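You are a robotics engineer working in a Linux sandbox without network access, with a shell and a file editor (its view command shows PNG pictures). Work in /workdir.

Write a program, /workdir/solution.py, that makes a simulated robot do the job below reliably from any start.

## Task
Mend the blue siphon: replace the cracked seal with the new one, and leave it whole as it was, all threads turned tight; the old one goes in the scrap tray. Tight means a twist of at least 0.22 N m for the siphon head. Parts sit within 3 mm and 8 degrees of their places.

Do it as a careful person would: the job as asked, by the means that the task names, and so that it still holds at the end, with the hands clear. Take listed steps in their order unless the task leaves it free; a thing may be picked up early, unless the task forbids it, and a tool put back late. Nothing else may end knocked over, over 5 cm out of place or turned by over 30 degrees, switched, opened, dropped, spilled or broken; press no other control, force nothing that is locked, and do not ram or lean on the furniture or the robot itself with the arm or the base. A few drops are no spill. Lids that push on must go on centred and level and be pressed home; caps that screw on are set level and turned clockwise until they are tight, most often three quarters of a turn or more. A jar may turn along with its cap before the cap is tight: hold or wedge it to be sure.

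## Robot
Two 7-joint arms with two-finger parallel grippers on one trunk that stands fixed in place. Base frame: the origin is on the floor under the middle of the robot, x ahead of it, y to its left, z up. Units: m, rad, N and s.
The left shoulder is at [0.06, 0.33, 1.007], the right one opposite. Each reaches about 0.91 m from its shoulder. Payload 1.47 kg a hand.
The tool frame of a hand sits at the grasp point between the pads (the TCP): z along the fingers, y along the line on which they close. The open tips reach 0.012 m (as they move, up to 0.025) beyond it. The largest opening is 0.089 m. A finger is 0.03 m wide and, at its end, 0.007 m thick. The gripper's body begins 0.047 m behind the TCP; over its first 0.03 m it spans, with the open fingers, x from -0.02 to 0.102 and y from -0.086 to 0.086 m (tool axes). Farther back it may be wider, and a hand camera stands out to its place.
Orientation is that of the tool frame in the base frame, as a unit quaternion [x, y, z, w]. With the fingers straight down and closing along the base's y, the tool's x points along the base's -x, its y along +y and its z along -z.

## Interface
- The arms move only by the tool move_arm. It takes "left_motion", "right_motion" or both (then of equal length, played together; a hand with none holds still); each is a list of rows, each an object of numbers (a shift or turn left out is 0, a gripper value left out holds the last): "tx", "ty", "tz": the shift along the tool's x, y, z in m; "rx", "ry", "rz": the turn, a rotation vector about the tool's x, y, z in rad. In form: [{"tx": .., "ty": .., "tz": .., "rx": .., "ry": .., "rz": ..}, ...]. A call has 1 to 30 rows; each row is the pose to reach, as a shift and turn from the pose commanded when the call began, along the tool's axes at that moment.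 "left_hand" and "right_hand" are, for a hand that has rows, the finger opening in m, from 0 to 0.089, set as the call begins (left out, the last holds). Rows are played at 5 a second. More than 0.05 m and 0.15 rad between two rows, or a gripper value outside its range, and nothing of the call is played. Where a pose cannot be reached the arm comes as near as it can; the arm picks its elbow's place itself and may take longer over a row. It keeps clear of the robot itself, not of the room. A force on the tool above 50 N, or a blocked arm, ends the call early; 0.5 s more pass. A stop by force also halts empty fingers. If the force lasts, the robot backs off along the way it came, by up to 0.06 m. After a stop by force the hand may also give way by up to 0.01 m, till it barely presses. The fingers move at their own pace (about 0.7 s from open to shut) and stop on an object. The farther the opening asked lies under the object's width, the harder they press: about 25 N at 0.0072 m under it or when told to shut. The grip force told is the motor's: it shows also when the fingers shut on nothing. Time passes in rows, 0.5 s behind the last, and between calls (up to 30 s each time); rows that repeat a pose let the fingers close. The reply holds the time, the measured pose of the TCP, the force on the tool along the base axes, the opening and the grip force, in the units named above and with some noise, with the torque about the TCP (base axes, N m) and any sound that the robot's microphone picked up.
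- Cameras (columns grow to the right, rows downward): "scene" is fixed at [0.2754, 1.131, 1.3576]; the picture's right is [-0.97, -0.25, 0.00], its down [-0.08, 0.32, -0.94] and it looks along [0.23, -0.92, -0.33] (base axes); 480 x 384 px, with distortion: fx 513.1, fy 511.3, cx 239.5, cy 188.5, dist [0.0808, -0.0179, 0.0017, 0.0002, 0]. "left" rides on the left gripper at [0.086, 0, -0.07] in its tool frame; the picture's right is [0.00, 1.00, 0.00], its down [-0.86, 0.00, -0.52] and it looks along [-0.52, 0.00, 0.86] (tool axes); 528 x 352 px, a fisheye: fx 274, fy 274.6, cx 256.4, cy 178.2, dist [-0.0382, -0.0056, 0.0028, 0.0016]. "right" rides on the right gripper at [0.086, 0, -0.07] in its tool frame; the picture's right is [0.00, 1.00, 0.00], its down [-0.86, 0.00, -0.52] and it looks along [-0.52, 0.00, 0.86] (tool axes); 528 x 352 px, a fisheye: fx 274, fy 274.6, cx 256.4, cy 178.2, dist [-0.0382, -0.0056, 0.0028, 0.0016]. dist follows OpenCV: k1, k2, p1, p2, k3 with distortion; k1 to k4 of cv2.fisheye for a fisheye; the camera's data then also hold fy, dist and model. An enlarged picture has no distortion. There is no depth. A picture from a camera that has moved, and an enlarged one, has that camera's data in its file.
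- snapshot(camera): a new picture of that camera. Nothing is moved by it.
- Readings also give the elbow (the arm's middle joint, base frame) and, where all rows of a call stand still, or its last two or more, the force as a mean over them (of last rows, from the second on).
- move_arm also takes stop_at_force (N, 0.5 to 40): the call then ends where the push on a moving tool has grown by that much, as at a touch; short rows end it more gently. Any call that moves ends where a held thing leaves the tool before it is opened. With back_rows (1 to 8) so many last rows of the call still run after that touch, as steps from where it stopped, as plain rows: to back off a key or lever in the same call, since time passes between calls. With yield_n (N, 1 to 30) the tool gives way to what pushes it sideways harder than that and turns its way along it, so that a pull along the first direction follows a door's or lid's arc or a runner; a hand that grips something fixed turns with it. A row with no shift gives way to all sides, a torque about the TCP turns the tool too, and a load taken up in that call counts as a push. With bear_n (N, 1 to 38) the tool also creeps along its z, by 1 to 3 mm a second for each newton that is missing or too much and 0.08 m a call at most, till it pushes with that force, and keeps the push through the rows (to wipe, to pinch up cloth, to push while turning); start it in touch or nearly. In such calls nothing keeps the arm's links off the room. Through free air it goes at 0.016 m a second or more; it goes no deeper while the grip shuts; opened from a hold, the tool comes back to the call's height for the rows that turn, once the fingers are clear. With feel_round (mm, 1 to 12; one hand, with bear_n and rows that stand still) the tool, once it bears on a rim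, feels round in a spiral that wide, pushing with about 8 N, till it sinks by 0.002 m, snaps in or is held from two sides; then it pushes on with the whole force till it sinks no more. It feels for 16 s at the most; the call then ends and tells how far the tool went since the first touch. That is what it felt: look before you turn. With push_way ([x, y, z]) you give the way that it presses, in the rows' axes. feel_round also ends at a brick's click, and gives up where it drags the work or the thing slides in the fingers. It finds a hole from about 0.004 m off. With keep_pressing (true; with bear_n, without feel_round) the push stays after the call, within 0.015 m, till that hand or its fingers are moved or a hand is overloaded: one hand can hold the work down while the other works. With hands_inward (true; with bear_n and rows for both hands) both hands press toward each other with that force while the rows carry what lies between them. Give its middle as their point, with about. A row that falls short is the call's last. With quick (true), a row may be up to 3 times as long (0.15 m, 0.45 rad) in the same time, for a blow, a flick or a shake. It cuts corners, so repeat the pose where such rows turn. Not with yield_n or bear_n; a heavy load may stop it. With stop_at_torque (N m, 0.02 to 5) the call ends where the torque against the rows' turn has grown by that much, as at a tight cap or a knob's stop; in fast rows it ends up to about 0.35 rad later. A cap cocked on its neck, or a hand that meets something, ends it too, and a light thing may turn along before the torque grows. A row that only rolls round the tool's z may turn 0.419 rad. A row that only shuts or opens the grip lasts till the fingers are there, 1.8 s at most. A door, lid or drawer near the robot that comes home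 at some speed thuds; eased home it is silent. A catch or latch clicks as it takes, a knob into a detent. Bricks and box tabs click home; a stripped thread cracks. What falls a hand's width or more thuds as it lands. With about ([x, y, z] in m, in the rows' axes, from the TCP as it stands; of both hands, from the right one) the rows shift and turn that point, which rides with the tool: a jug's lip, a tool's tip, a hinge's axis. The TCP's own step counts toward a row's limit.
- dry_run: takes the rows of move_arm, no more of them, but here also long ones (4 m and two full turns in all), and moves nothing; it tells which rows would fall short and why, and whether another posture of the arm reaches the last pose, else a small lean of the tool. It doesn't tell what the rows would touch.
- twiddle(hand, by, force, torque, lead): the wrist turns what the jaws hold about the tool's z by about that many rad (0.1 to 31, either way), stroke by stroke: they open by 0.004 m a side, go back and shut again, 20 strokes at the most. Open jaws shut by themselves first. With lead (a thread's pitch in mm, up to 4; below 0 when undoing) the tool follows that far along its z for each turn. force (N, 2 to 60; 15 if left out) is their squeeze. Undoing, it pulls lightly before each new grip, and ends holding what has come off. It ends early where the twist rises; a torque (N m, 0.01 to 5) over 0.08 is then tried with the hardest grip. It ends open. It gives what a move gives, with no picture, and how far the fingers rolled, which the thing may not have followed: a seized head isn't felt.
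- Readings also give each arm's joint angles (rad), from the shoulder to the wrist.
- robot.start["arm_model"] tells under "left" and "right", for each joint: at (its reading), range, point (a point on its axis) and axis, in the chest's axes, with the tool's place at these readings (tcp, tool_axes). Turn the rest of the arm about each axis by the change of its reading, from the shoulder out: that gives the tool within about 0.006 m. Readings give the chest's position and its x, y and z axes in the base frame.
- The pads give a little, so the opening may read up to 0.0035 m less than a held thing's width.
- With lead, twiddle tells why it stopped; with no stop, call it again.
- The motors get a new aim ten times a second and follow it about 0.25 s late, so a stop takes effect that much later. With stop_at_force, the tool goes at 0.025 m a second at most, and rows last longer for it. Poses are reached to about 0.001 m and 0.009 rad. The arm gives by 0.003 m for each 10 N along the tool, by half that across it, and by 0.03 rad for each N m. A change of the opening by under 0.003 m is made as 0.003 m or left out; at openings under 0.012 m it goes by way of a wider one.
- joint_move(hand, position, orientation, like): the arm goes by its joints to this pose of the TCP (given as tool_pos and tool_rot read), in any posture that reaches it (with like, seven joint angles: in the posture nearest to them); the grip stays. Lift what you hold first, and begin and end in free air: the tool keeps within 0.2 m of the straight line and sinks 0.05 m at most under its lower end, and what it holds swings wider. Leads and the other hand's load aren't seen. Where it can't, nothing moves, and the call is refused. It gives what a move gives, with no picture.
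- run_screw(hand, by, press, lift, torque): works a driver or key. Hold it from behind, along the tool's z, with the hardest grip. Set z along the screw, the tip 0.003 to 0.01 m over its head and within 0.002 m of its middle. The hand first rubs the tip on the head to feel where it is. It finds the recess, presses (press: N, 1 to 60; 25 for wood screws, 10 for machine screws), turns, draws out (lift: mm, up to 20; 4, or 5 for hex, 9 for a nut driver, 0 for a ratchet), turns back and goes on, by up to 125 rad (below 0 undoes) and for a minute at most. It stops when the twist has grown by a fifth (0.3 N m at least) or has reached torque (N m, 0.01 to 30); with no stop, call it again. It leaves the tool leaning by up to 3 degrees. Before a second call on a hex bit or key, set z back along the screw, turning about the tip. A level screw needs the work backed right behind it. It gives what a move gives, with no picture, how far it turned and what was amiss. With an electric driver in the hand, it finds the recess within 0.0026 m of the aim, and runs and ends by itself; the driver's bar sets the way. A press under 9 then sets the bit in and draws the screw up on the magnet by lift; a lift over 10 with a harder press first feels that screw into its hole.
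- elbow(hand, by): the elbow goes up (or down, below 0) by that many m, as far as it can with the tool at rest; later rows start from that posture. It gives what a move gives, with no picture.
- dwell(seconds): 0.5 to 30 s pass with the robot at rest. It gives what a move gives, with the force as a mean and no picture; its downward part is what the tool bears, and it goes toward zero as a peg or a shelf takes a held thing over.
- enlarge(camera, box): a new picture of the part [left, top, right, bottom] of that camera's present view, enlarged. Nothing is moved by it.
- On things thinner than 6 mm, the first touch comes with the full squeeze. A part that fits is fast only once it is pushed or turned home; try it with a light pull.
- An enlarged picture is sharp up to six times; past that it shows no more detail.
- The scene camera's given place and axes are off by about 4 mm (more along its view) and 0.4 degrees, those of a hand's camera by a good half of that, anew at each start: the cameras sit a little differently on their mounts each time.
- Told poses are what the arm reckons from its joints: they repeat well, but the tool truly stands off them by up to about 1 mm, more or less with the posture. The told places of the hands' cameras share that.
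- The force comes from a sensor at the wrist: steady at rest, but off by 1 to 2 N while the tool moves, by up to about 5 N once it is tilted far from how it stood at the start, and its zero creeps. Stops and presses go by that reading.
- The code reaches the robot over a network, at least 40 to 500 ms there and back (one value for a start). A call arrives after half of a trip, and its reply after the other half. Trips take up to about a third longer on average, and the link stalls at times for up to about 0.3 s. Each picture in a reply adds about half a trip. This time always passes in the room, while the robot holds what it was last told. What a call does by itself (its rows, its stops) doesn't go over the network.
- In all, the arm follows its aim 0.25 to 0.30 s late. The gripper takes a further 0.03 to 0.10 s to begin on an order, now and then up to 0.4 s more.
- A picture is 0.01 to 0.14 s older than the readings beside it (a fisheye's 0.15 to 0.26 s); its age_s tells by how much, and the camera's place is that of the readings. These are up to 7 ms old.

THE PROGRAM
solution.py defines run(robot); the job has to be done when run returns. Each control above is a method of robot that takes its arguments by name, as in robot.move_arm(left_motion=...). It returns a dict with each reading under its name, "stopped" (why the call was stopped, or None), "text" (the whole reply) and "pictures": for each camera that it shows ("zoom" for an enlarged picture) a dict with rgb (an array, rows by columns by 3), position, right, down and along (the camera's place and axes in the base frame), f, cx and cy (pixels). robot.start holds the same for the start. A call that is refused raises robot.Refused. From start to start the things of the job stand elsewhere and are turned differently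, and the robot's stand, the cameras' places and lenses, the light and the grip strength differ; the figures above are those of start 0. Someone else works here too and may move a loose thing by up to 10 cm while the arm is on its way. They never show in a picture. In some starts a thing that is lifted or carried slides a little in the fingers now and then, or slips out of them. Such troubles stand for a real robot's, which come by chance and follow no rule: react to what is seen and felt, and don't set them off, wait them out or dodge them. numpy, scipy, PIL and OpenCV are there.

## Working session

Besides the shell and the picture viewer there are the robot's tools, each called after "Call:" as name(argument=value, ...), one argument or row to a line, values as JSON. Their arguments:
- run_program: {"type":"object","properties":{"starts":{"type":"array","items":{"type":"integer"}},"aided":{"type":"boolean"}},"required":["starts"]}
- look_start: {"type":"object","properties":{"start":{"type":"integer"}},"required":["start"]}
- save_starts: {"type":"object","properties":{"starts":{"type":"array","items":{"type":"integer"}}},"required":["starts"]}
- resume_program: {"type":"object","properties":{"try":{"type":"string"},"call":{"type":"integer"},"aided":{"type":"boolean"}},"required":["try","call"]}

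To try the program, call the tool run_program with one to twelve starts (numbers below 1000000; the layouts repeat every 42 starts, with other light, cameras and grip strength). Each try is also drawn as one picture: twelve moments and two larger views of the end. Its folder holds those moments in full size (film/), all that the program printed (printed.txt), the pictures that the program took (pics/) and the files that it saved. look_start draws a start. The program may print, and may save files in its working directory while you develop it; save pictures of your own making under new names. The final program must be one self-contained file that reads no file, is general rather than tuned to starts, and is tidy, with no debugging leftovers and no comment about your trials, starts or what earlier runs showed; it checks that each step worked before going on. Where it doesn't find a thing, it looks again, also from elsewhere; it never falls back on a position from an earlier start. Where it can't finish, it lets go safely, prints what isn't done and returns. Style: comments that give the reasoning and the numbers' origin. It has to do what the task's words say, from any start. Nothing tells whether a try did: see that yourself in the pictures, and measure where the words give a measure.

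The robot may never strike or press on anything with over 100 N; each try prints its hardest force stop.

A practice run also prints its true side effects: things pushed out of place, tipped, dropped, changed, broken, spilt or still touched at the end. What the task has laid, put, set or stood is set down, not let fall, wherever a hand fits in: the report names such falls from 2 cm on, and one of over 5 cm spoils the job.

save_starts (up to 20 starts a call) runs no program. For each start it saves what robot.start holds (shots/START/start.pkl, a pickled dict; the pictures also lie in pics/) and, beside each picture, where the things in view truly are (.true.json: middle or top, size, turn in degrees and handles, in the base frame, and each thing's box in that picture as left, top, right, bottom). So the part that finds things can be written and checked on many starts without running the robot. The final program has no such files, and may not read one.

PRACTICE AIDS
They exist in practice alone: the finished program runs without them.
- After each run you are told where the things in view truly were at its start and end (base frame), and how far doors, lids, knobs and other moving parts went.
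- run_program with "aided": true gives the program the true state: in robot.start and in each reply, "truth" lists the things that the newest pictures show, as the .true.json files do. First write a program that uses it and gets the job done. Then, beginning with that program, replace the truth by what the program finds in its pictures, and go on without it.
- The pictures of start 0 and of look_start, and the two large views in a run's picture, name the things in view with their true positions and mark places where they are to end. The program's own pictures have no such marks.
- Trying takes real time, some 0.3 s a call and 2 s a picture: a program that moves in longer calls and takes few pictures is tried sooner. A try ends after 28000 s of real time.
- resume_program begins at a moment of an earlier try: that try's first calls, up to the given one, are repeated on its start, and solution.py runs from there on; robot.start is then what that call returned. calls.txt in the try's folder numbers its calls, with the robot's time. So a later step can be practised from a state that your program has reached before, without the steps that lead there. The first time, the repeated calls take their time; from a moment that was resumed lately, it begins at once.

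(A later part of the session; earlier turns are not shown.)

Call:
run_program(
  starts=[0,1,2,4,8,15,17,18,26,35,36,37],
  aided=true,
)

```text
start 0: the program ran to its end; ended at 529 s after 299 calls; force stops 0; side effects: none; picture: runs/015_start0/film.png
truly, at the start (base frame, m): siphon flask middle [0.612, 0.015, 0.829], turned -98.0 degrees; new seal middle [0.502, -0.105, 0.753], turned -85.0 degrees; siphon head middle [0.612, 0.015, 0.938], turned -98.0 degrees; scrap top [0.69, 0.155, 0.744], turned -90.0 degrees
truly, at the end (base frame, m): siphon flask middle [0.612, 0.015, 0.829], turned -98.0 degrees; new seal middle [0.612, 0.014, 0.92], turned -80.0 degrees; siphon head middle [0.612, 0.015, 0.938], turned -94.0 degrees; cracked seal middle [0.688, 0.152, 0.753], turned -95.0 degrees; scrap top [0.69, 0.155, 0.744], turned -90.0 degrees; firebrick middle [0.478, -0.433, 0.751], turned 0.0 degrees; grate bar middle [0.484, -0.28, 0.757], turned 0.0 degrees; firebrick middle [0.478, -0.519, 0.751], turned 0.0 degrees
ilt 0 [0.612, 0.015, 0.92] y -81.0 t 0 off [0. 0.]  fl -98.0
167 l valve top yaw 305 tilt 0 [0.556, 0.212, 0.752] y -102.0 t 0 off [-0. -0.]  fl -98.0
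169 l valve hover yaw 277 tilt 0 [0.556, 0.212, 0.752] y -102.0 t 0 off [0. 0.]  fl -98.0
173 l valve gripped yaw 277 tilt 0 [0.556, 0.212, 0.753] y -102.0 t 0 off [0. 0.]  intool [-0.3 -0.  20.1] w 0.0206 fl -98.0
176 l valve lifted yaw 277 tilt 0 [0.555, 0.213, 0.793] y -102.0 t 0 off [-1.  1.]  intool [ 0.2  0.  20.3] w 0.0206 fl -98.0
179 l new seal top yaw 278 tilt 0 [0.612, 0.015, 0.92] y -81.0 t 0 off [0. 0.]  fl -98.0
181 l valve carried yaw 280 tilt 0 [0.611, 0.015, 0.977] y -98.0 t 0 off [-1.  0.]  intool [ 0.6 -0.4 19.9] w 0.0206 fl -98.0
   put valve on flask stopped True short by -0.3 xy err [0.1 0.4] [-0.38  0.73 -0.13]
188 l valve left yaw 280 tilt 0 [0.612, 0.016, 0.936] y -98.0 t 0 off [0. 1.]  fl -98.0
192 l head top yaw 280 tilt 0 [0.492, 0.095, 0.775] y -58.0 t 0 off [-0. -1.]  fl -98.0
195 l head hover yaw 302 tilt 0 [0.492, 0.095, 0.775] y -58.0 t 0 off [0. 0.]  fl -98.0
199 l head gripped yaw 302 tilt 0 [0.492, 0.095, 0.775] y -58.0 t 0 off [0. 0.]  intool [-0.  -0.2  8.2] w 0.0486 fl -98.0
202 l head lifted yaw 302 tilt 0 [0.491, 0.095, 0.814] y -58.0 t 0 off [-1.  0.]  intool [ 0.4 -0.8  8.1] w 0.0486 fl -98.0
205 l valve top yaw 258 tilt 0 [0.612, 0.016, 0.936] y -98.0 t 0 off [0. 1.]  fl -98.0
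209 l head carried yaw 256 tilt 0 [0.613, 0.017, 1.0] y -104.0 t 0 off [1. 1.]  intool [0.6 0.3 8.1] w 0.0486 fl -98.0
   put head on flask stopped True short by 7.1 xy err [0.5 0.5] [-0.12  0.5  -0.23]
216 l head left yaw 256 tilt 0 [0.612, 0.015, 0.947] y -101.0 t 0 off [ 0. -1.]  fl -98.0
218 l head top yaw 258 tilt 0 [0.612, 0.015, 0.947] y -101.0 t 0 off [ 0. -1.]  fl -98.0
222 l head top yaw 258 tilt 0 [0.612, 0.015, 0.947] y -101.0 t 0 off [0. 0.]  fl -98.0
227 l head top yaw 258 tilt 0 [0.612, 0.015, 0.947] y -101.0 t 0 off [0. 0.]  fl -98.0
   turned 277 [-0.08  0.08  0.03] None
   turned 457 [-0.02  0.01  0.05] None
   turned 637 [-0.13  0.07 -0.01] None
   turned 817 [-0.14  0.    0.05] None
   turned 997 [-0.01  0.01  0.04] None
  ! 289 left stopped in row 10 (left hand): the torque grew by the amount asked; the commanded pose is now the measured one []
   turned 1072 [-0.11 -0.04 -0.24] stopped in row 10 (left hand): the torque grew by the amount asked; the commanded pose is now the measured one
297 l head top yaw 88 tilt 0 [0.612, 0.015, 0.938] y -94.0 t 0 off [0. 0.]  fl -98.0

start 1: the program ran to its end; ended at 504 s after 297 calls; force stops 0; side effects: none; picture: runs/015_start1/film.png
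truly, at the start (base frame, m): siphon flask middle [0.473, 0.045, 0.829], turned -103.0 degrees; new seal middle [0.465, -0.098, 0.753], turned -83.0 degrees; siphon head middle [0.473, 0.045, 0.938], turned -103.0 degrees; scrap top [0.64, 0.055, 0.744], turned -90.0 degrees
truly, at the end (base frame, m): siphon flask middle [0.474, 0.042, 0.829], turned -102.0 degrees; new seal middle [0.474, 0.042, 0.92], turned -82.0 degrees; siphon head middle [0.474, 0.042, 0.938], turned -83.0 degrees; cracked seal middle [0.636, 0.057, 0.753], turned -102.0 degrees; scrap top [0.64, 0.055, 0.744], turned -90.0 degrees; grate bar middle [0.434, -0.38, 0.757], turned 0.0 degrees; grate bar middle [0.47, -0.38, 0.757], turned 0.0 degrees; firebrick middle [0.428, -0.533, 0.751], turned 0.0 degrees; grate bar middle [0.506, -0.38, 0.757], turned 0.0 degrees
25 tilt 0 [0.473, 0.045, 0.92] y -81.0 t 0 off [0. 0.]  fl -102.0
166 l valve top yaw 219 tilt 0 [0.4, -0.228, 0.752] y -116.0 t 0 off [-0. -0.]  fl -102.0
168 l valve hover yaw 221 tilt 0 [0.4, -0.228, 0.752] y -116.0 t 0 off [0. 0.]  fl -102.0
172 l valve gripped yaw 221 tilt 0 [0.4, -0.228, 0.753] y -115.0 t 0 off [0. 0.]  intool [ 0.3  0.2 20.7] w 0.0208 fl -102.0
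175 l valve lifted yaw 221 tilt 0 [0.4, -0.228, 0.792] y -115.0 t 0 off [0. 0.]  intool [ 0.7  0.3 21.1] w 0.0208 fl -102.0
177 l new seal top yaw 223 tilt 0 [0.473, 0.045, 0.92] y -81.0 t 0 off [0. 0.]  fl -102.0
179 l valve carried yaw 225 tilt 0 [0.474, 0.045, 0.976] y -111.0 t 0 off [1. 0.]  intool [ 0.4  0.4 21.4] w 0.0208 fl -102.0
   put valve on flask stopped True short by 0.2 xy err [ 0.1 -0.4] [0.97 0.01 0.13]
186 l valve left yaw 225 tilt 0 [0.474, 0.045, 0.936] y -111.0 t 0 off [1. 0.]  fl -102.0
190 l head top yaw 230 tilt 0 [0.613, -0.101, 0.775] y -68.0 t 0 off [ 1. -1.]  fl -102.0
193 l head hover yaw 292 tilt 0 [0.613, -0.101, 0.775] y -68.0 t 0 off [0. 0.]  fl -102.0
197 l head gripped yaw 292 tilt 0 [0.613, -0.101, 0.775] y -68.0 t 0 off [0. 0.]  intool [ 0.2 -0.   7.6] w 0.0488 fl -102.0
200 l head lifted yaw 292 tilt 0 [0.613, -0.101, 0.814] y -68.0 t 0 off [0. 0.]  intool [ 0.2 -0.   7.3] w 0.0488 fl -102.0
203 l valve top yaw 253 tilt 0 [0.474, 0.045, 0.936] y -111.0 t 0 off [1. 0.]  fl -102.0
207 l head carried yaw 251 tilt 0 [0.475, 0.046, 1.001] y -109.0 t 0 off [1. 1.]  intool [0.6 0.9 7.1] w 0.0488 fl -102.0
   put head on flask stopped True short by 6.5 xy err [1.  0.3] [ 0.88 -0.23  0.52]
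214 l head left yaw 251 tilt 0 [0.474, 0.042, 0.947] y -91.0 t 0 off [ 0. -3.]  fl -103.0
216 l head top yaw 253 tilt 0 [0.474, 0.042, 0.947] y -91.0 t 0 off [ 0. -3.]  fl -103.0
220 l head top yaw 253 tilt 0 [0.474, 0.042, 0.947] y -91.0 t 0 off [0. 0.]  fl -103.0
225 l head top yaw 253 tilt 0 [0.474, 0.042, 0.947] y -91.0 t 0 off [0. 0.]  fl -103.0
   turned 292 [0.04 0.15 0.01] None
   turned 472 [0.23 0.2  0.01] None
   turned 652 [0.34 0.19 0.05] None
   turned 832 [0.04 0.2  0.06] None
   turned 1012 [0.19 0.2  0.01] None
  ! 287 left stopped in row 8 (left hand): the torque grew by the amount asked; the commanded pose is now the measured one []
   turned 1072 [ 0.11  0.   -0.38] stopped in row 8 (left hand): the torque grew by the amount asked; the commanded pose is now the measured one
295 l head top yaw 93 tilt 0 [0.474, 0.042, 0.938] y -83.0 t 0 off [0. 0.]  fl -102.0

start 2: the program ran to its end; ended at 401 s after 185 calls; force stops 0; side effects: none; picture: runs/015_start2/film.png
truly, at the start (base frame, m): siphon flask middle [0.5, 0.188, 0.829], turned -52.0 degrees; new seal middle [0.607, -0.04, 0.753], turned -94.0 degrees; siphon head middle [0.501, 0.187, 0.938], turned -52.0 degrees; scrap top [0.69, 0.205, 0.744], turned -90.0 degrees
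truly, at the end (base frame, m): siphon flask middle [0.501, 0.187, 0.829], turned -54.0 degrees; new seal middle [0.501, 0.187, 0.92], turned -93.0 degrees; brass valve middle [0.592, 0.103, 0.752], turned 178.0 degrees; siphon head middle [0.472, 0.048, 0.775], turned -69.0 degrees; cracked seal middle [0.692, 0.204, 0.753], turned -56.0 degrees; scrap top [0.69, 0.205, 0.744], turned -90.0 degrees; spares dish middle [0.607, -0.04, 0.746], turned -93.0 degrees; scrap tray middle [0.69, 0.205, 0.754], turned -90.0 degrees; siphon leaflet middle [0.893, 0.06, 0.873], turned -87.0 degrees; grate bar middle [0.628, -0.23, 0.757], turned 0.0 degrees; grate bar middle [0.592, -0.23, 0.757], turned 0.0 degrees; grate bar middle [0.664, -0.23, 0.757], turned 0.0 degrees; bar rest middle [0.61, -0.23, 0.746], turned -90.0 degrees; grate bar middle [0.556, -0.23, 0.757], turned 0.0 degrees; grate bar middle [0.7, -0.23, 0.757], turned 0.0 degrees; grate bar middle [0.52, -0.23, 0.757], turned 0.0 degrees
54.0
   put valve on table stopped True short by 0.3 xy err [-0.1 -0.8] [-0.12 -0.45  0.13]
116 l valve left yaw 177 tilt 0 [0.592, 0.103, 0.752] y -179.0 t 0 off [-0. -1.]  fl -54.0
120 l cracked seal top yaw 170 tilt 0 [0.501, 0.187, 0.92] y -54.0 t 0 off [0. 0.]  fl -54.0
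122 l cracked seal hover yaw 172 tilt 0 [0.501, 0.187, 0.92] y -54.0 t 0 off [0. 0.]  fl -54.0
126 l cracked seal gripped yaw 172 tilt 0 [0.501, 0.188, 0.92] y -53.0 t 0 off [0. 1.]  intool [-0.5 -0.4 25.8] w 0.0271 fl -54.0
129 l cracked seal lifted yaw 172 tilt 0 [0.5, 0.187, 0.959] y -53.0 t 0 off [-1.  0.]  intool [-0.7 -0.3 26. ] w 0.0271 fl -54.0
132 l cracked seal carried yaw 169 tilt 0 [0.691, 0.204, 0.79] y -56.0 t 0 off [-1. -0.]  intool [-0.7  0.1 27.1] w 0.0271 fl -54.0
   put cracked seal on tray stopped True short by 2.0 xy err [ 0.4 -0.3] [-0.02 -0.31  0.15]
139 l cracked seal left yaw 169 tilt 0 [0.692, 0.204, 0.753] y -56.0 t 0 off [-0. -0.]  fl -54.0
142 l new seal top yaw 164 tilt 0 [0.607, -0.04, 0.753] y -94.0 t 0 off [ 3. -0.]  fl -54.0
144 l new seal hover yaw 166 tilt 0 [0.607, -0.04, 0.753] y -94.0 t 0 off [0. 0.]  fl -54.0
148 l new seal gripped yaw 166 tilt 0 [0.607, -0.04, 0.753] y -93.0 t 0 off [0. 0.]  intool [-0.3 -0.3 25.4] w 0.0271 fl -54.0
151 l new seal lifted yaw 166 tilt 0 [0.607, -0.04, 0.793] y -93.0 t 0 off [0. 0.]  intool [ 0.4 -0.7 24.2] w 0.0271 fl -54.0
154 l neck top yaw 160 tilt 0 [0.501, 0.187, 0.829] y -54.0 t 0 off [0. 0.]  fl -54.0
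156 l new seal carried yaw 162 tilt 0 [0.501, 0.187, 0.959] y -93.0 t 0 off [0. 0.]  intool [-0.3 -0.7 26.1] w 0.0268 fl -54.0
   put new seal on flask stopped True short by 1.0 xy err [ 0.3 -0.1] [-0.21  0.03  0.1 ]
163 l new seal left yaw 162 tilt 0 [0.501, 0.187, 0.92] y -93.0 t 0 off [0. 0.]  fl -54.0
166 l valve top yaw 75 tilt 0 [0.592, 0.103, 0.752] y -179.0 t 0 off [-0. -1.]  fl -54.0
170 l valve hover yaw 167 tilt 0 [0.592, 0.103, 0.752] y -179.0 t 0 off [0. 0.]  fl -54.0
174 l valve gripped yaw 167 tilt 0 [0.592, 0.103, 0.753] y -179.0 t 0 off [0. 0.]  intool [ 0.  -0.  20.3] w 0.0208 fl -54.0
  ! 175 left stopped in row 5 (left hand): the held thing left the tool; the commanded pose is now the measured one []
DROPPED valve call 175 at [0.5915 0.103  0.7856] w 0.0115
  lies {'name': 'brass valve', 'centre': [0.592, 0.103, 0.752], 'size': [0.021, 0.021, 0.025], 'yaw': 178.0, 'tilt': 0, 'foot_top_z': [0.74, 0.765]}
185 l valve top yaw 305 tilt 0 [0.592, 0.103, 0.752] y 178.0 t 0 off [0. 0.]  fl -54.0

start 4: the program ran to its end; ended at 531 s after 295 calls; force stops 0; side effects: none; picture: runs/015_start4/film.png
truly, at the start (base frame, m): siphon flask middle [0.514, 0.133, 0.829], turned -105.0 degrees; new seal middle [0.448, -0.107, 0.753], turned -103.0 degrees; siphon head middle [0.514, 0.133, 0.938], turned -105.0 degrees; scrap top [0.64, 0.155, 0.744], turned -90.0 degrees; spares dish middle [0.448, -0.107, 0.746], turned -103.0 degrees; grate bar middle [0.434, -0.28, 0.757], turned 0.0 degrees; grate bar middle [0.47, -0.28, 0.757], turned 0.0 degrees; grate bar middle [0.506, -0.28, 0.757], turned 0.0 degrees
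truly, at the end (base frame, m): siphon flask middle [0.516, 0.129, 0.829], turned -105.0 degrees; new seal middle [0.517, 0.129, 0.92], turned -102.0 degrees; siphon head middle [0.516, 0.129, 0.938], turned -94.0 degrees; cracked seal middle [0.641, 0.152, 0.753], turned -147.0 degrees; scrap top [0.64, 0.155, 0.744], turned -90.0 degrees; firebrick middle [0.428, -0.433, 0.751], turned 0.0 degrees; grate bar middle [0.434, -0.28, 0.757], turned 0.0 degrees; firebrick middle [0.428, -0.519, 0.751], turned 0.0 degrees; grate bar middle [0.47, -0.28, 0.757], turned 0.0 degrees
3, 0.92] y -103.0 t 0 off [0. 0.]  fl -105.0
165 l valve top yaw 279 tilt 0 [0.42, 0.036, 0.752] y -71.0 t 0 off [-0. -0.]  fl -105.0
167 l valve hover yaw 281 tilt 0 [0.42, 0.036, 0.752] y -71.0 t 0 off [0. 0.]  fl -105.0
171 l valve gripped yaw 281 tilt 0 [0.42, 0.036, 0.753] y -71.0 t 0 off [0. 0.]  intool [-0.2  0.1 20.3] w 0.0208 fl -105.0
174 l valve lifted yaw 281 tilt 0 [0.42, 0.036, 0.793] y -71.0 t 0 off [0. 0.]  intool [ 0.2  0.3 20.5] w 0.0208 fl -105.0
176 l new seal top yaw 275 tilt 0 [0.515, 0.133, 0.92] y -103.0 t 0 off [0. 0.]  fl -105.0
178 l valve carried yaw 277 tilt 0 [0.515, 0.133, 0.976] y -75.0 t 0 off [0. 0.]  intool [-0.6 -0.1 20.3] w 0.0208 fl -105.0
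   put valve on flask stopped True short by -0.2 xy err [ 1.4 -0.3] [-0.36  0.17  0.71]
185 l valve left yaw 277 tilt 0 [0.516, 0.133, 0.936] y -75.0 t 0 off [1. 0.]  fl -105.0
188 l head top yaw 275 tilt 0 [0.572, -0.008, 0.775] y -119.0 t 0 off [-0. -0.]  fl -105.0
191 l head hover yaw 241 tilt 0 [0.572, -0.008, 0.775] y -119.0 t 0 off [0. 0.]  fl -105.0
195 l head gripped yaw 241 tilt 0 [0.572, -0.008, 0.775] y -119.0 t 0 off [0. 0.]  intool [-0.1 -0.2  8.1] w 0.0488 fl -105.0
198 l head lifted yaw 241 tilt 0 [0.572, -0.008, 0.813] y -115.0 t 0 off [0. 0.]  intool [-0.3 -0.3  9.3] w 0.0488 fl -105.0
201 l valve top yaw 245 tilt 0 [0.516, 0.133, 0.936] y -75.0 t 0 off [1. 0.]  fl -105.0
205 l head carried yaw 249 tilt 0 [0.516, 0.132, 1.0] y -107.0 t 0 off [ 0. -1.]  intool [-0.4  0.6  9.2] w 0.0488 fl -105.0
   put head on flask stopped True short by 8.2 xy err [ 0.  -0.6] [-0.78  0.4   0.65]
212 l head left yaw 249 tilt 0 [0.518, 0.14, 0.945] y -102.0 t 19 off [2. 7.]  fl -105.0
214 l head top yaw 245 tilt 0 [0.518, 0.14, 0.945] y -102.0 t 19 off [2. 7.]  fl -105.0
218 l head top yaw 245 tilt 0 [0.518, 0.14, 0.945] y -102.0 t 19 off [0. 0.]  fl -105.0
223 l head top yaw 245 tilt 0 [0.516, 0.129, 0.947] y -102.0 t 1 off [ -2. -11.]  fl -105.0
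   turned 270 [ 0.3  -0.03  0.03] None
   turned 450 [ 0.33 -0.02  0.06] None
   turned 630 [0.04 0.04 0.06] None
   turned 810 [0.03 0.06 0.01] None
   turned 990 [ 0.1  -0.11  0.05] None
  ! 285 left stopped in row 11 (left hand): the torque grew by the amount asked; the commanded pose is now the measured one []
   turned 1073 [-0.08 -0.06 -0.09] stopped in row 11 (left hand): the torque grew by the amount asked; the commanded pose is now the measured one
293 l head top yaw 84 tilt 0 [0.516, 0.129, 0.938] y -94.0 t 0 off [0. 0.]  fl -105.0

start 8: the program ran to its end; ended at 524 s after 302 calls; force stops 0; side effects: none; picture: runs/015_start8/film.png
truly, at the start (base frame, m): siphon flask middle [0.562, 0.044, 0.829], turned -99.0 degrees; new seal middle [0.625, -0.095, 0.753], turned -107.0 degrees; siphon head middle [0.562, 0.043, 0.938], turned -99.0 degrees; scrap top [0.716, 0.032, 0.744], turned -80.0 degrees
truly, at the end (base frame, m): siphon flask middle [0.56, 0.044, 0.829], turned -99.0 degrees; new seal middle [0.56, 0.044, 0.92], turned -112.0 degrees; siphon head middle [0.56, 0.043, 0.938], turned -97.0 degrees; cracked seal middle [0.712, 0.035, 0.753], turned -74.0 degrees; scrap top [0.716, 0.032, 0.744], turned -80.0 degrees
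aw 170 tilt 0 [0.561, 0.044, 0.92] y -111.0 t 0 off [0. 0.]  fl -98.0
170 l valve top yaw 224 tilt 0 [0.504, 0.135, 0.752] y -102.0 t 0 off [-0. -1.]  fl -98.0
174 l valve hover yaw 266 tilt 0 [0.504, 0.135, 0.752] y -102.0 t 0 off [0. 0.]  fl -98.0
178 l valve gripped yaw 266 tilt 0 [0.504, 0.135, 0.753] y -102.0 t 0 off [0. 0.]  intool [-0.5 -0.3 20. ] w 0.0207 fl -98.0
181 l valve lifted yaw 266 tilt 0 [0.503, 0.134, 0.793] y -102.0 t 0 off [-1. -1.]  intool [-1.1 -0.  21. ] w 0.0207 fl -98.0
184 l new seal top yaw 268 tilt 0 [0.561, 0.044, 0.92] y -111.0 t 0 off [0. 0.]  fl -98.0
186 l valve carried yaw 270 tilt 0 [0.562, 0.043, 0.976] y -98.0 t 0 off [ 1. -1.]  intool [-1.2  0.7 20.5] w 0.0207 fl -98.0
   put valve on flask stopped True short by 4.2 xy err [0.3 0.5] [ 0.6   0.11 -0.13]
193 l valve left yaw 270 tilt 0 [0.561, 0.043, 0.936] y -99.0 t 0 off [ 0. -1.]  fl -98.0
196 l head top yaw 260 tilt 0 [0.512, -0.165, 0.775] y -87.0 t 0 off [-0. -1.]  fl -98.0
199 l head hover yaw 273 tilt 0 [0.512, -0.165, 0.775] y -87.0 t 0 off [0. 0.]  fl -98.0
203 l head gripped yaw 273 tilt 0 [0.512, -0.165, 0.775] y -87.0 t 0 off [0. 0.]  intool [0.1 0.2 8.1] w 0.0488 fl -98.0
206 l head lifted yaw 273 tilt 0 [0.512, -0.165, 0.814] y -86.0 t 0 off [0. 0.]  intool [-0.2  0.3  8.1] w 0.0488 fl -98.0
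208 l valve top yaw 258 tilt 0 [0.561, 0.043, 0.936] y -99.0 t 0 off [ 0. -1.]  fl -98.0
212 l head carried yaw 255 tilt 0 [0.561, 0.043, 1.001] y -105.0 t 0 off [0. 0.]  intool [-0.1  0.2  8.1] w 0.0488 fl -98.0
   put head on flask stopped True short by 1.2 xy err [-0.1 -0.1] [-0.31  0.5   0.26]
219 l head left yaw 255 tilt 0 [0.561, 0.043, 0.947] y -104.0 t 0 off [0. 0.]  fl -98.0
221 l head top yaw 258 tilt 0 [0.561, 0.043, 0.947] y -104.0 t 0 off [0. 0.]  fl -98.0
225 l head top yaw 258 tilt 0 [0.561, 0.043, 0.947] y -104.0 t 0 off [0. 0.]  fl -98.0
230 l head top yaw 258 tilt 0 [0.56, 0.043, 0.947] y -104.0 t 0 off [-1.  0.]  fl -98.0
   turned 274 [0.04 0.14 0.04] None
   turned 454 [0.   0.17 0.02] None
   turned 634 [0.05 0.12 0.05] None
   turned 814 [0.07 0.17 0.05] None
   turned 994 [0.02 0.13 0.03] None
  ! 292 left stopped in row 10 (left hand): the torque grew by the amount asked; the commanded pose is now the measured one []
   turned 1073 [-0.03 -0.03 -0.11] stopped in row 10 (left hand): the torque grew by the amount asked; the commanded pose is now the measured one
300 l head top yaw 88 tilt 0 [0.56, 0.043, 0.938] y -97.0 t 0 off [0. 0.]  fl -99.0

start 15: the program ran to its end; ended at 516 s after 305 calls; force stops 0; side effects: none; picture: runs/015_start15/film.png
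truly, at the start (base frame, m): siphon flask middle [0.382, -0.073, 0.829], turned -93.0 degrees; new seal middle [0.377, -0.184, 0.753], turned -86.0 degrees; siphon head middle [0.382, -0.073, 0.938], turned -93.0 degrees; scrap top [0.532, -0.065, 0.744], turned 28.0 degrees; grate bar middle [0.384, -0.38, 0.757], turned 0.0 degrees; grate bar middle [0.42, -0.38, 0.757], turned 0.0 degrees; grate bar middle [0.456, -0.38, 0.757], turned 0.0 degrees; spares dish middle [0.377, -0.184, 0.746], turned -86.0 degrees; grate bar middle [0.492, -0.38, 0.757], turned 0.0 degrees; grate bar middle [0.528, -0.38, 0.757], turned 0.0 degrees; bar rest middle [0.51, -0.38, 0.746], turned -90.0 degrees; grate bar middle [0.564, -0.38, 0.757], turned 0.0 degrees
truly, at the end (base frame, m): siphon flask middle [0.382, -0.073, 0.829], turned -92.0 degrees; new seal middle [0.382, -0.073, 0.92], turned -81.0 degrees; siphon head middle [0.382, -0.073, 0.938], turned -84.0 degrees; cracked seal middle [0.527, -0.06, 0.753], turned -121.0 degrees; scrap top [0.532, -0.065, 0.744], turned 28.0 degrees; grate bar middle [0.384, -0.38, 0.757], turned 0.0 degrees; grate bar middle [0.42, -0.38, 0.757], turned 0.0 degrees; grate bar middle [0.456, -0.38, 0.757], turned 0.0 degrees; firebrick middle [0.378, -0.533, 0.751], turned 0.0 degrees; grate bar middle [0.492, -0.38, 0.757], turned 0.0 degrees; grate bar middle [0.528, -0.38, 0.757], turned 0.0 degrees; bar rest middle [0.51, -0.38, 0.746], turned -90.0 degrees
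9, 0.752] y -97.0 t 0 off [-19.   6.]  fl -93.0
173 r valve top yaw -295 tilt 0 [0.511, -0.19, 0.752] y -97.0 t 0 off [0. 0.]  fl -93.0
175 r valve hover yaw -293 tilt 0 [0.511, -0.19, 0.752] y -97.0 t 0 off [0. 0.]  fl -93.0
179 r valve gripped yaw -293 tilt 0 [0.51, -0.19, 0.753] y -97.0 t 0 off [-1.  0.]  intool [-0.   0.  20.5] w 0.0209 fl -93.0
182 r valve lifted yaw -293 tilt 0 [0.51, -0.19, 0.793] y -97.0 t 1 off [-1.  0.]  intool [-0.1  0.7 20.5] w 0.0209 fl -93.0
185 r new seal top yaw -293 tilt 0 [0.382, -0.072, 0.92] y -81.0 t 0 off [0. 1.]  fl -93.0
187 r valve carried yaw -291 tilt 0 [0.383, -0.073, 0.976] y -96.0 t 0 off [ 1. -1.]  intool [ 0.2 -1.  21. ] w 0.0209 fl -93.0
   put valve on flask stopped True short by 4.1 xy err [0.5 0. ] [-0.08 -0.46 -0.24]
194 r valve left yaw -291 tilt 0 [0.383, -0.072, 0.936] y -97.0 t 0 off [1. 0.]  fl -93.0
198 r head top yaw -285 tilt 0 [0.42, 0.058, 0.775] y -63.0 t 0 off [-0. -2.]  fl -93.0
201 r head hover yaw -243 tilt 0 [0.42, 0.058, 0.775] y -63.0 t 0 off [0. 0.]  fl -93.0
205 r head gripped yaw -243 tilt 0 [0.42, 0.059, 0.775] y -63.0 t 0 off [0. 1.]  intool [-0.9  0.3  8.8] w 0.0489 fl -93.0
208 r head lifted yaw -243 tilt 0 [0.419, 0.058, 0.813] y -63.0 t 0 off [-1.  0.]  intool [-0.8  0.8  8.9] w 0.0489 fl -93.0
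211 r valve top yaw -283 tilt 0 [0.383, -0.072, 0.936] y -97.0 t 0 off [1. 0.]  fl -93.0
215 r head carried yaw -279 tilt 0 [0.383, -0.071, 1.0] y -99.0 t 0 off [0. 1.]  intool [-0.6  0.4  8.5] w 0.0489 fl -93.0
   put head on flask stopped True short by 7.6 xy err [ 0.5 -0.4] [ 0.28 -0.34  0.16]
222 r head left yaw -279 tilt 0 [0.382, -0.073, 0.947] y -92.0 t 0 off [-1. -1.]  fl -93.0
224 r head top yaw -283 tilt 0 [0.382, -0.073, 0.947] y -92.0 t 0 off [-1. -1.]  fl -93.0
228 r head top yaw -283 tilt 0 [0.382, -0.073, 0.947] y -92.0 t 0 off [0. 0.]  fl -93.0
233 r head top yaw -283 tilt 0 [0.382, -0.073, 0.947] y -93.0 t 0 off [0. 0.]  fl -93.0
   turned 216 [ 0.09 -0.19  0.03] None
   turned 396 [ 0.12 -0.05 -0.05] None
   turned 576 [0.02 0.07 0.03] None
   turned 756 [0.01 0.17 0.04] None
   turned 936 [0.05 0.07 0.01] None
  ! 296 right stopped in row 18 (right hand): the torque grew by the amount asked; the commanded pose is now the measured one []
   turned 1072 [-0.07 -0.01 -0.18] stopped in row 18 (right hand): the torque grew by the amount asked; the commanded pose is now the measured one
304 r head top yaw -263 tilt 0 [0.382, -0.073, 0.938] y -84.0 t 0 off [0. 0.]  fl -92.0

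start 17: the program ran to its end; ended at 520 s after 305 calls; force stops 0; side effects: none; picture: runs/015_start17/film.png
truly, at the start (base frame, m): siphon flask middle [0.614, 0.008, 0.829], turned -68.0 degrees; new seal middle [0.735, -0.049, 0.753], turned -90.0 degrees; siphon head middle [0.614, 0.007, 0.938], turned -68.0 degrees; scrap top [0.74, 0.105, 0.744], turned -90.0 degrees; grate bar middle [0.534, -0.33, 0.757], turned 0.0 degrees
truly, at the end (base frame, m): siphon flask middle [0.614, 0.008, 0.829], turned -68.0 degrees; siphon head middle [0.614, 0.007, 0.938], turned -68.0 degrees; cracked seal middle [0.741, 0.101, 0.753], turned -26.0 degrees; scrap top [0.74, 0.105, 0.744], turned -90.0 degrees
9 tilt 8 [0.614, 0.007, 0.92] y -92.0 t 0 off [0. 0.]  fl -67.0
174 r valve top yaw -179 tilt 0 [0.525, 0.104, 0.752] y -64.0 t 0 off [ 1. -0.]  fl -67.0
176 r valve hover yaw -177 tilt 0 [0.525, 0.104, 0.752] y -64.0 t 0 off [0. 0.]  fl -67.0
180 r valve gripped yaw -177 tilt 0 [0.525, 0.104, 0.753] y -64.0 t 0 off [0. 0.]  intool [ 0.  -0.2 20.7] w 0.0207 fl -67.0
183 r valve lifted yaw -177 tilt 0 [0.524, 0.104, 0.792] y -64.0 t 0 off [-1.  0.]  intool [-0.6  0.3 21.6] w 0.0207 fl -67.0
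185 r new seal top yaw -181 tilt 0 [0.614, 0.007, 0.92] y -92.0 t 0 off [0. 0.]  fl -67.0
187 r valve carried yaw -179 tilt 0 [0.614, 0.008, 0.976] y -66.0 t 0 off [0. 1.]  intool [-0.6 -0.8 21. ] w 0.0207 fl -67.0
   put valve on flask stopped True short by 0.5 xy err [-0.2  0.5] [0.34 0.26 0.16]
194 r valve left yaw -179 tilt 0 [0.614, 0.008, 0.936] y -65.0 t 0 off [0. 1.]  fl -67.0
198 l head top yaw 275 tilt 0 [0.544, -0.129, 0.775] y -63.0 t 0 off [-0. -1.]  fl -67.0
201 l head hover yaw 297 tilt 0 [0.544, -0.129, 0.775] y -63.0 t 0 off [0. 0.]  fl -67.0
205 l head gripped yaw 297 tilt 0 [0.544, -0.129, 0.775] y -63.0 t 0 off [0. 0.]  intool [-0.1  0.3  7.7] w 0.049 fl -67.0
208 l head lifted yaw 297 tilt 0 [0.545, -0.13, 0.814] y -63.0 t 0 off [ 1. -1.]  intool [-0.9 -0.   8.2] w 0.049 fl -67.0
211 l valve top yaw 268 tilt 0 [0.614, 0.008, 0.936] y -65.0 t 0 off [0. 1.]  fl -67.0
215 l head carried yaw 286 tilt 0 [0.614, 0.008, 1.0] y -74.0 t 0 off [0. 0.]  intool [ 0.1 -0.2  8.4] w 0.049 fl -67.0
   put head on flask stopped True short by 6.9 xy err [0.2 0.4] [-0.67 -0.22  0.34]
222 l head left yaw 286 tilt 0 [0.614, 0.007, 0.947] y -75.0 t 0 off [ 0. -1.]  fl -68.0
224 l head top yaw 248 tilt 0 [0.614, 0.007, 0.947] y -75.0 t 0 off [ 0. -1.]  fl -68.0
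228 l head top yaw 248 tilt 0 [0.614, 0.007, 0.947] y -75.0 t 0 off [0. 0.]  fl -68.0
233 l head top yaw 248 tilt 0 [0.614, 0.007, 0.947] y -75.0 t 0 off [0. 0.]  fl -68.0
   turned 303 [-0.02 -0.09  0.03] None
   turned 483 [ 0.09 -0.01  0.02] None
   turned 663 [ 0.06 -0.06  0.03] None
   turned 843 [ 0.05 -0.1   0.04] None
   turned 1023 [ 0.1  -0.11  0.04] None
  ! 295 left stopped in row 7 (left hand): the torque grew by the amount asked; the commanded pose is now the measured one []
   turned 1073 [ 0.06 -0.11 -0.25] stopped in row 7 (left hand): the torque grew by the amount asked; the commanded pose is now the measured one
303 l head top yaw 108 tilt 0 [0.614, 0.007, 0.938] y -68.0 t 0 off [0. 0.]  fl -68.0

start 18: the program ran to its end; ended at 539 s after 294 calls; force stops 0; side effects: none; picture: runs/015_start18/film.png
truly, at the start (base frame, m): siphon flask middle [0.675, -0.065, 0.829], turned -88.0 degrees; new seal middle [0.636, -0.255, 0.753], turned -79.0 degrees; siphon head middle [0.675, -0.066, 0.938], turned -88.0 degrees; scrap top [0.499, -0.114, 0.744], turned 128.0 degrees; scrap tray middle [0.499, -0.114, 0.754], turned 128.0 degrees
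truly, at the end (base frame, m): siphon flask middle [0.674, -0.065, 0.829], turned -88.0 degrees; new seal middle [0.674, -0.065, 0.92], turned -84.0 degrees; siphon head middle [0.674, -0.066, 0.938], turned -90.0 degrees; cracked seal middle [0.505, -0.116, 0.753], turned -87.0 degrees; scrap top [0.499, -0.114, 0.744], turned 128.0 degrees; grate bar middle [0.434, -0.43, 0.757], turned 0.0 degrees; grate bar middle [0.47, -0.43, 0.757], turned 0.0 degrees; grate bar middle [0.506, -0.43, 0.757], turned 0.0 degrees
2] y -83.0 t 0 off [0. 0.]  fl -88.0
163 r valve top yaw -81 tilt 0 [0.416, -0.261, 0.752] y -90.0 t 0 off [-0. -1.]  fl -88.0
165 r valve hover yaw -79 tilt 0 [0.416, -0.261, 0.752] y -90.0 t 0 off [0. 0.]  fl -88.0
169 r valve gripped yaw -79 tilt 0 [0.416, -0.261, 0.753] y -90.0 t 0 off [0. 0.]  intool [-0.1 -0.2 20.3] w 0.0208 fl -88.0
172 r valve lifted yaw -79 tilt 0 [0.415, -0.261, 0.793] y -91.0 t 0 off [-1.  0.]  intool [-0.  -1.  21.3] w 0.0208 fl -88.0
174 r new seal top yaw -79 tilt 0 [0.674, -0.065, 0.92] y -83.0 t 0 off [0. 0.]  fl -88.0
176 r valve carried yaw -77 tilt 0 [0.673, -0.065, 0.976] y -88.0 t 0 off [-1.  0.]  intool [ 0.3 -0.7 20.3] w 0.0208 fl -88.0
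   put valve on flask stopped True short by 0.1 xy err [-0.2  0.4] [ 0.05 -0.17  0.3 ]
183 r valve left yaw -77 tilt 0 [0.673, -0.065, 0.936] y -88.0 t 0 off [-1.  0.]  fl -88.0
187 r head top yaw -48 tilt 0 [0.579, 0.017, 0.775] y -77.0 t 0 off [-1.  1.]  fl -88.0
191 r head hover yaw -77 tilt 0 [0.579, 0.017, 0.775] y -77.0 t 0 off [0. 0.]  fl -88.0
195 r head gripped yaw -77 tilt 0 [0.579, 0.017, 0.775] y -77.0 t 0 off [0. 0.]  intool [-0.9 -0.3  8.2] w 0.0487 fl -88.0
198 r head lifted yaw -77 tilt 0 [0.578, 0.016, 0.814] y -77.0 t 0 off [-1. -1.]  intool [-0.6 -1.4  8.4] w 0.0487 fl -88.0
201 r valve top yaw -99 tilt 0 [0.673, -0.065, 0.936] y -88.0 t 0 off [-1.  0.]  fl -88.0
205 r head carried yaw -94 tilt 0 [0.671, -0.065, 1.001] y -94.0 t 0 off [-2.  0.]  intool [-0.3 -1.   8.1] w 0.0487 fl -88.0
   put head on flask stopped True short by 7.1 xy err [ 0.4 -0.3] [-0.22  0.24  0.08]
212 r head left yaw -94 tilt 0 [0.674, -0.066, 0.947] y -99.0 t 0 off [ 1. -1.]  fl -88.0
214 r head top yaw -99 tilt 0 [0.674, -0.066, 0.947] y -99.0 t 0 off [ 1. -1.]  fl -88.0
218 r head top yaw -99 tilt 0 [0.674, -0.066, 0.947] y -99.0 t 0 off [0. 0.]  fl -88.0
223 r head top yaw -99 tilt 0 [0.674, -0.066, 0.947] y -99.0 t 0 off [0. 0.]  fl -88.0
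   turned 226 [-0.15 -0.07  0.02] None
   turned 406 [-0.32 -0.16  0.02] None
   turned 586 [-0.08  0.06  0.  ] None
   turned 766 [-0.23 -0.11  0.03] None
   turned 946 [-0.08 -0.02  0.03] None
  ! 285 right stopped in row 16 (right hand): the torque grew by the amount asked; the commanded pose is now the measured one []
   turned 1073 [-0.03  0.03 -0.01] stopped in row 16 (right hand): the torque grew by the amount asked; the commanded pose is now the measured one
293 r head top yaw -239 tilt 0 [0.674, -0.066, 0.938] y -90.0 t 0 off [0. 0.]  fl -88.0

start 26: the program ran to its end; ended at 604 s after 296 calls; force stops 0; side effects: none; picture: runs/015_start26/film.png
truly, at the start (base frame, m): siphon flask middle [0.684, -0.105, 0.829], turned -85.0 degrees; new seal middle [0.515, -0.211, 0.753], turned -91.0 degrees; siphon head middle [0.684, -0.105, 0.938], turned -85.0 degrees; scrap top [0.508, -0.056, 0.744], turned 153.0 degrees; spares dish middle [0.515, -0.211, 0.746], turned -91.0 degrees; grate bar middle [0.484, -0.38, 0.757], turned 0.0 degrees; scrap tray middle [0.508, -0.056, 0.754], turned 153.0 degrees
truly, at the end (base frame, m): siphon flask middle [0.683, -0.107, 0.829], turned -85.0 degrees; new seal middle [0.683, -0.107, 0.92], turned -95.0 degrees; siphon head middle [0.683, -0.108, 0.938], turned -81.0 degrees; cracked seal middle [0.508, -0.056, 0.753], turned -84.0 degrees; scrap top [0.508, -0.056, 0.744], turned 153.0 degrees; grate bar middle [0.484, -0.38, 0.757], turned 0.0 degrees; grate bar middle [0.52, -0.38, 0.757], turned 0.0 degrees
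-95.0 t 0 off [1. 0.]  fl -85.0
165 r valve top yaw -113 tilt 0 [0.748, -0.216, 0.752] y -125.0 t 0 off [-0. -0.]  fl -85.0
167 r valve hover yaw -111 tilt 0 [0.748, -0.216, 0.752] y -125.0 t 0 off [0. 0.]  fl -85.0
171 r valve gripped yaw -111 tilt 0 [0.748, -0.216, 0.753] y -125.0 t 0 off [0. 0.]  intool [ 0.2 -0.1 20.3] w 0.0208 fl -85.0
174 r valve lifted yaw -111 tilt 0 [0.747, -0.215, 0.793] y -125.0 t 0 off [-1.  1.]  intool [ 0.5 -0.6 21. ] w 0.0208 fl -85.0
176 r new seal top yaw -112 tilt 0 [0.685, -0.105, 0.92] y -95.0 t 0 off [1. 0.]  fl -85.0
178 r valve carried yaw -110 tilt 0 [0.685, -0.105, 0.976] y -125.0 t 0 off [0. 0.]  intool [-0.1 -0.4 20.4] w 0.0208 fl -85.0
   put valve on flask stopped True short by -0.3 xy err [-0.1 -0.4] [-0.05  0.45 -0.2 ]
185 r valve left yaw -110 tilt 0 [0.685, -0.105, 0.936] y -124.0 t 0 off [0. 0.]  fl -85.0
189 r head top yaw -109 tilt 0 [0.645, 0.051, 0.775] y -46.0 t 0 off [ 1. -1.]  fl -85.0
192 r head hover yaw -46 tilt 0 [0.645, 0.051, 0.775] y -46.0 t 0 off [0. 0.]  fl -85.0
196 r head gripped yaw -46 tilt 0 [0.645, 0.051, 0.775] y -46.0 t 0 off [0. 0.]  intool [0.3 0.1 8.3] w 0.0488 fl -85.0
199 r head lifted yaw -46 tilt 0 [0.645, 0.051, 0.814] y -46.0 t 0 off [0. 0.]  intool [-0.1  0.2  7.1] w 0.0488 fl -85.0
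203 r valve top yaw -92 tilt 0 [0.685, -0.105, 0.936] y -124.0 t 0 off [0. 0.]  fl -85.0
207 r head carried yaw -91 tilt 0 [0.685, -0.106, 1.001] y -91.0 t 0 off [ 0. -1.]  intool [-0.5 -0.2  8.3] w 0.0488 fl -85.0
   put head on flask stopped True short by 7.2 xy err [0.6 0.3] [ 0.1   0.25 -0.23]
214 r head left yaw -91 tilt 0 [0.683, -0.107, 0.947] y -89.0 t 0 off [-2. -2.]  fl -85.0
216 r head top yaw -92 tilt 0 [0.683, -0.107, 0.947] y -89.0 t 0 off [-2. -2.]  fl -85.0
220 r head top yaw -92 tilt 0 [0.683, -0.107, 0.947] y -89.0 t 0 off [0. 0.]  fl -85.0
225 r head top yaw -92 tilt 0 [0.683, -0.107, 0.947] y -89.0 t 0 off [0. 0.]  fl -85.0
   turned 239 [-0.04  0.    0.  ] None
   turned 419 [-0.04  0.02  0.04] None
   turned 599 [-0.06  0.04  0.03] None
   turned 779 [-0.02  0.03  0.04] None
   turned 959 [-0.05 -0.01  0.04] None
  ! 287 right stopped in row 15 (right hand): the torque grew by the amount asked; the commanded pose is now the measured one []
   turned 1073 [-0.07 -0.03 -0.19] stopped in row 15 (right hand): the torque grew by the amount asked; the commanded pose is now the measured one
295 r head top yaw -242 tilt 0 [0.683, -0.108, 0.938] y -81.0 t 0 off [ 0. -1.]  fl -85.0

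start 35: the program ran to its end; ended at 363 s after 193 calls; force stops 0; side effects: none; picture: runs/015_start35/film.png
truly, at the start (base frame, m): siphon flask middle [0.642, -0.077, 0.829], turned -122.0 degrees; new seal middle [0.666, -0.21, 0.753], turned -78.0 degrees; siphon head middle [0.642, -0.077, 0.938], turned -122.0 degrees; scrap top [0.74, 0.055, 0.744], turned -90.0 degrees
truly, at the end (base frame, m): siphon flask middle [0.642, -0.077, 0.829], turned -121.0 degrees; new seal middle [0.642, -0.077, 0.92], turned -76.0 degrees; brass valve middle [0.524, -0.152, 0.752], turned -126.0 degrees; siphon head middle [0.552, 0.04, 0.775], turned -83.0 degrees; cracked seal middle [0.744, 0.051, 0.753], turned -118.0 degrees; spares dish middle [0.666, -0.21, 0.746], turned -78.0 degrees; scrap tray middle [0.74, 0.055, 0.754], turned -90.0 degrees; grate bar middle [0.57, -0.38, 0.757], turned 0.0 degrees; grate bar middle [0.534, -0.38, 0.757], turned 0.0 degrees; grate bar middle [0.606, -0.38, 0.757], turned 0.0 degrees; grate bar middle [0.642, -0.38, 0.757], turned 0.0 degrees; bar rest middle [0.66, -0.38, 0.746], turned -90.0 degrees; grate bar middle [0.678, -0.38, 0.757], turned 0.0 degrees; grate bar middle [0.714, -0.38, 0.757], turned 0.0 degrees; grate bar middle [0.75, -0.38, 0.757], turned 0.0 degrees; grate bar middle [0.786, -0.38, 0.757], turned 0.0 degrees
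f [-0. -0.]  fl -121.0
122 l cracked seal top yaw 103 tilt 0 [0.642, -0.077, 0.92] y -121.0 t 0 off [0. 0.]  fl -121.0
124 l cracked seal top yaw 183 tilt 0 [0.642, -0.077, 0.92] y -121.0 t 0 off [0. 0.]  fl -121.0
126 l cracked seal hover yaw 295 tilt -12 [0.642, -0.077, 0.92] y -121.0 t 0 off [0. 0.]  fl -121.0
130 l cracked seal gripped yaw 295 tilt -12 [0.642, -0.078, 0.92] y -121.0 t 0 off [ 0. -1.]  intool [-0.  -0.3 28. ] w 0.0268 fl -121.0
133 l cracked seal lifted yaw 295 tilt -12 [0.641, -0.078, 0.96] y -121.0 t 0 off [-1. -1.]  intool [-0.3 -0.7 28. ] w 0.0268 fl -121.0
136 l cracked seal carried yaw 298 tilt -12 [0.744, 0.051, 0.793] y -118.0 t 0 off [-0. -1.]  intool [ 0.  -0.1 28.3] w 0.0268 fl -121.0
   put cracked seal on tray stopped True short by 0.1 xy err [ 0.  -0.2] [0.8  0.04 0.21]
143 l cracked seal left yaw 298 tilt -12 [0.744, 0.051, 0.753] y -118.0 t 0 off [-0. -1.]  fl -121.0
148 r new seal top yaw -320 tilt 0 [0.666, -0.21, 0.753] y -78.0 t 0 off [ 2. -6.]  fl -121.0
152 r new seal hover yaw -319 tilt 0 [0.666, -0.21, 0.753] y -78.0 t 0 off [0. 0.]  fl -121.0
156 r new seal gripped yaw -319 tilt 0 [0.666, -0.21, 0.753] y -78.0 t 0 off [0. 0.]  intool [ 0.   0.3 25.6] w 0.0268 fl -121.0
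159 r new seal lifted yaw -319 tilt 0 [0.666, -0.21, 0.792] y -78.0 t 0 off [0. 0.]  intool [-0.   0.1 26. ] w 0.0268 fl -121.0
162 r neck top yaw -289 tilt 0 [0.642, -0.077, 0.829] y -121.0 t 0 off [0. 0.]  fl -121.0
164 r new seal carried yaw -317 tilt 0 [0.642, -0.077, 0.958] y -76.0 t 0 off [0. 0.]  intool [-0.2  0.1 25.6] w 0.0268 fl -121.0
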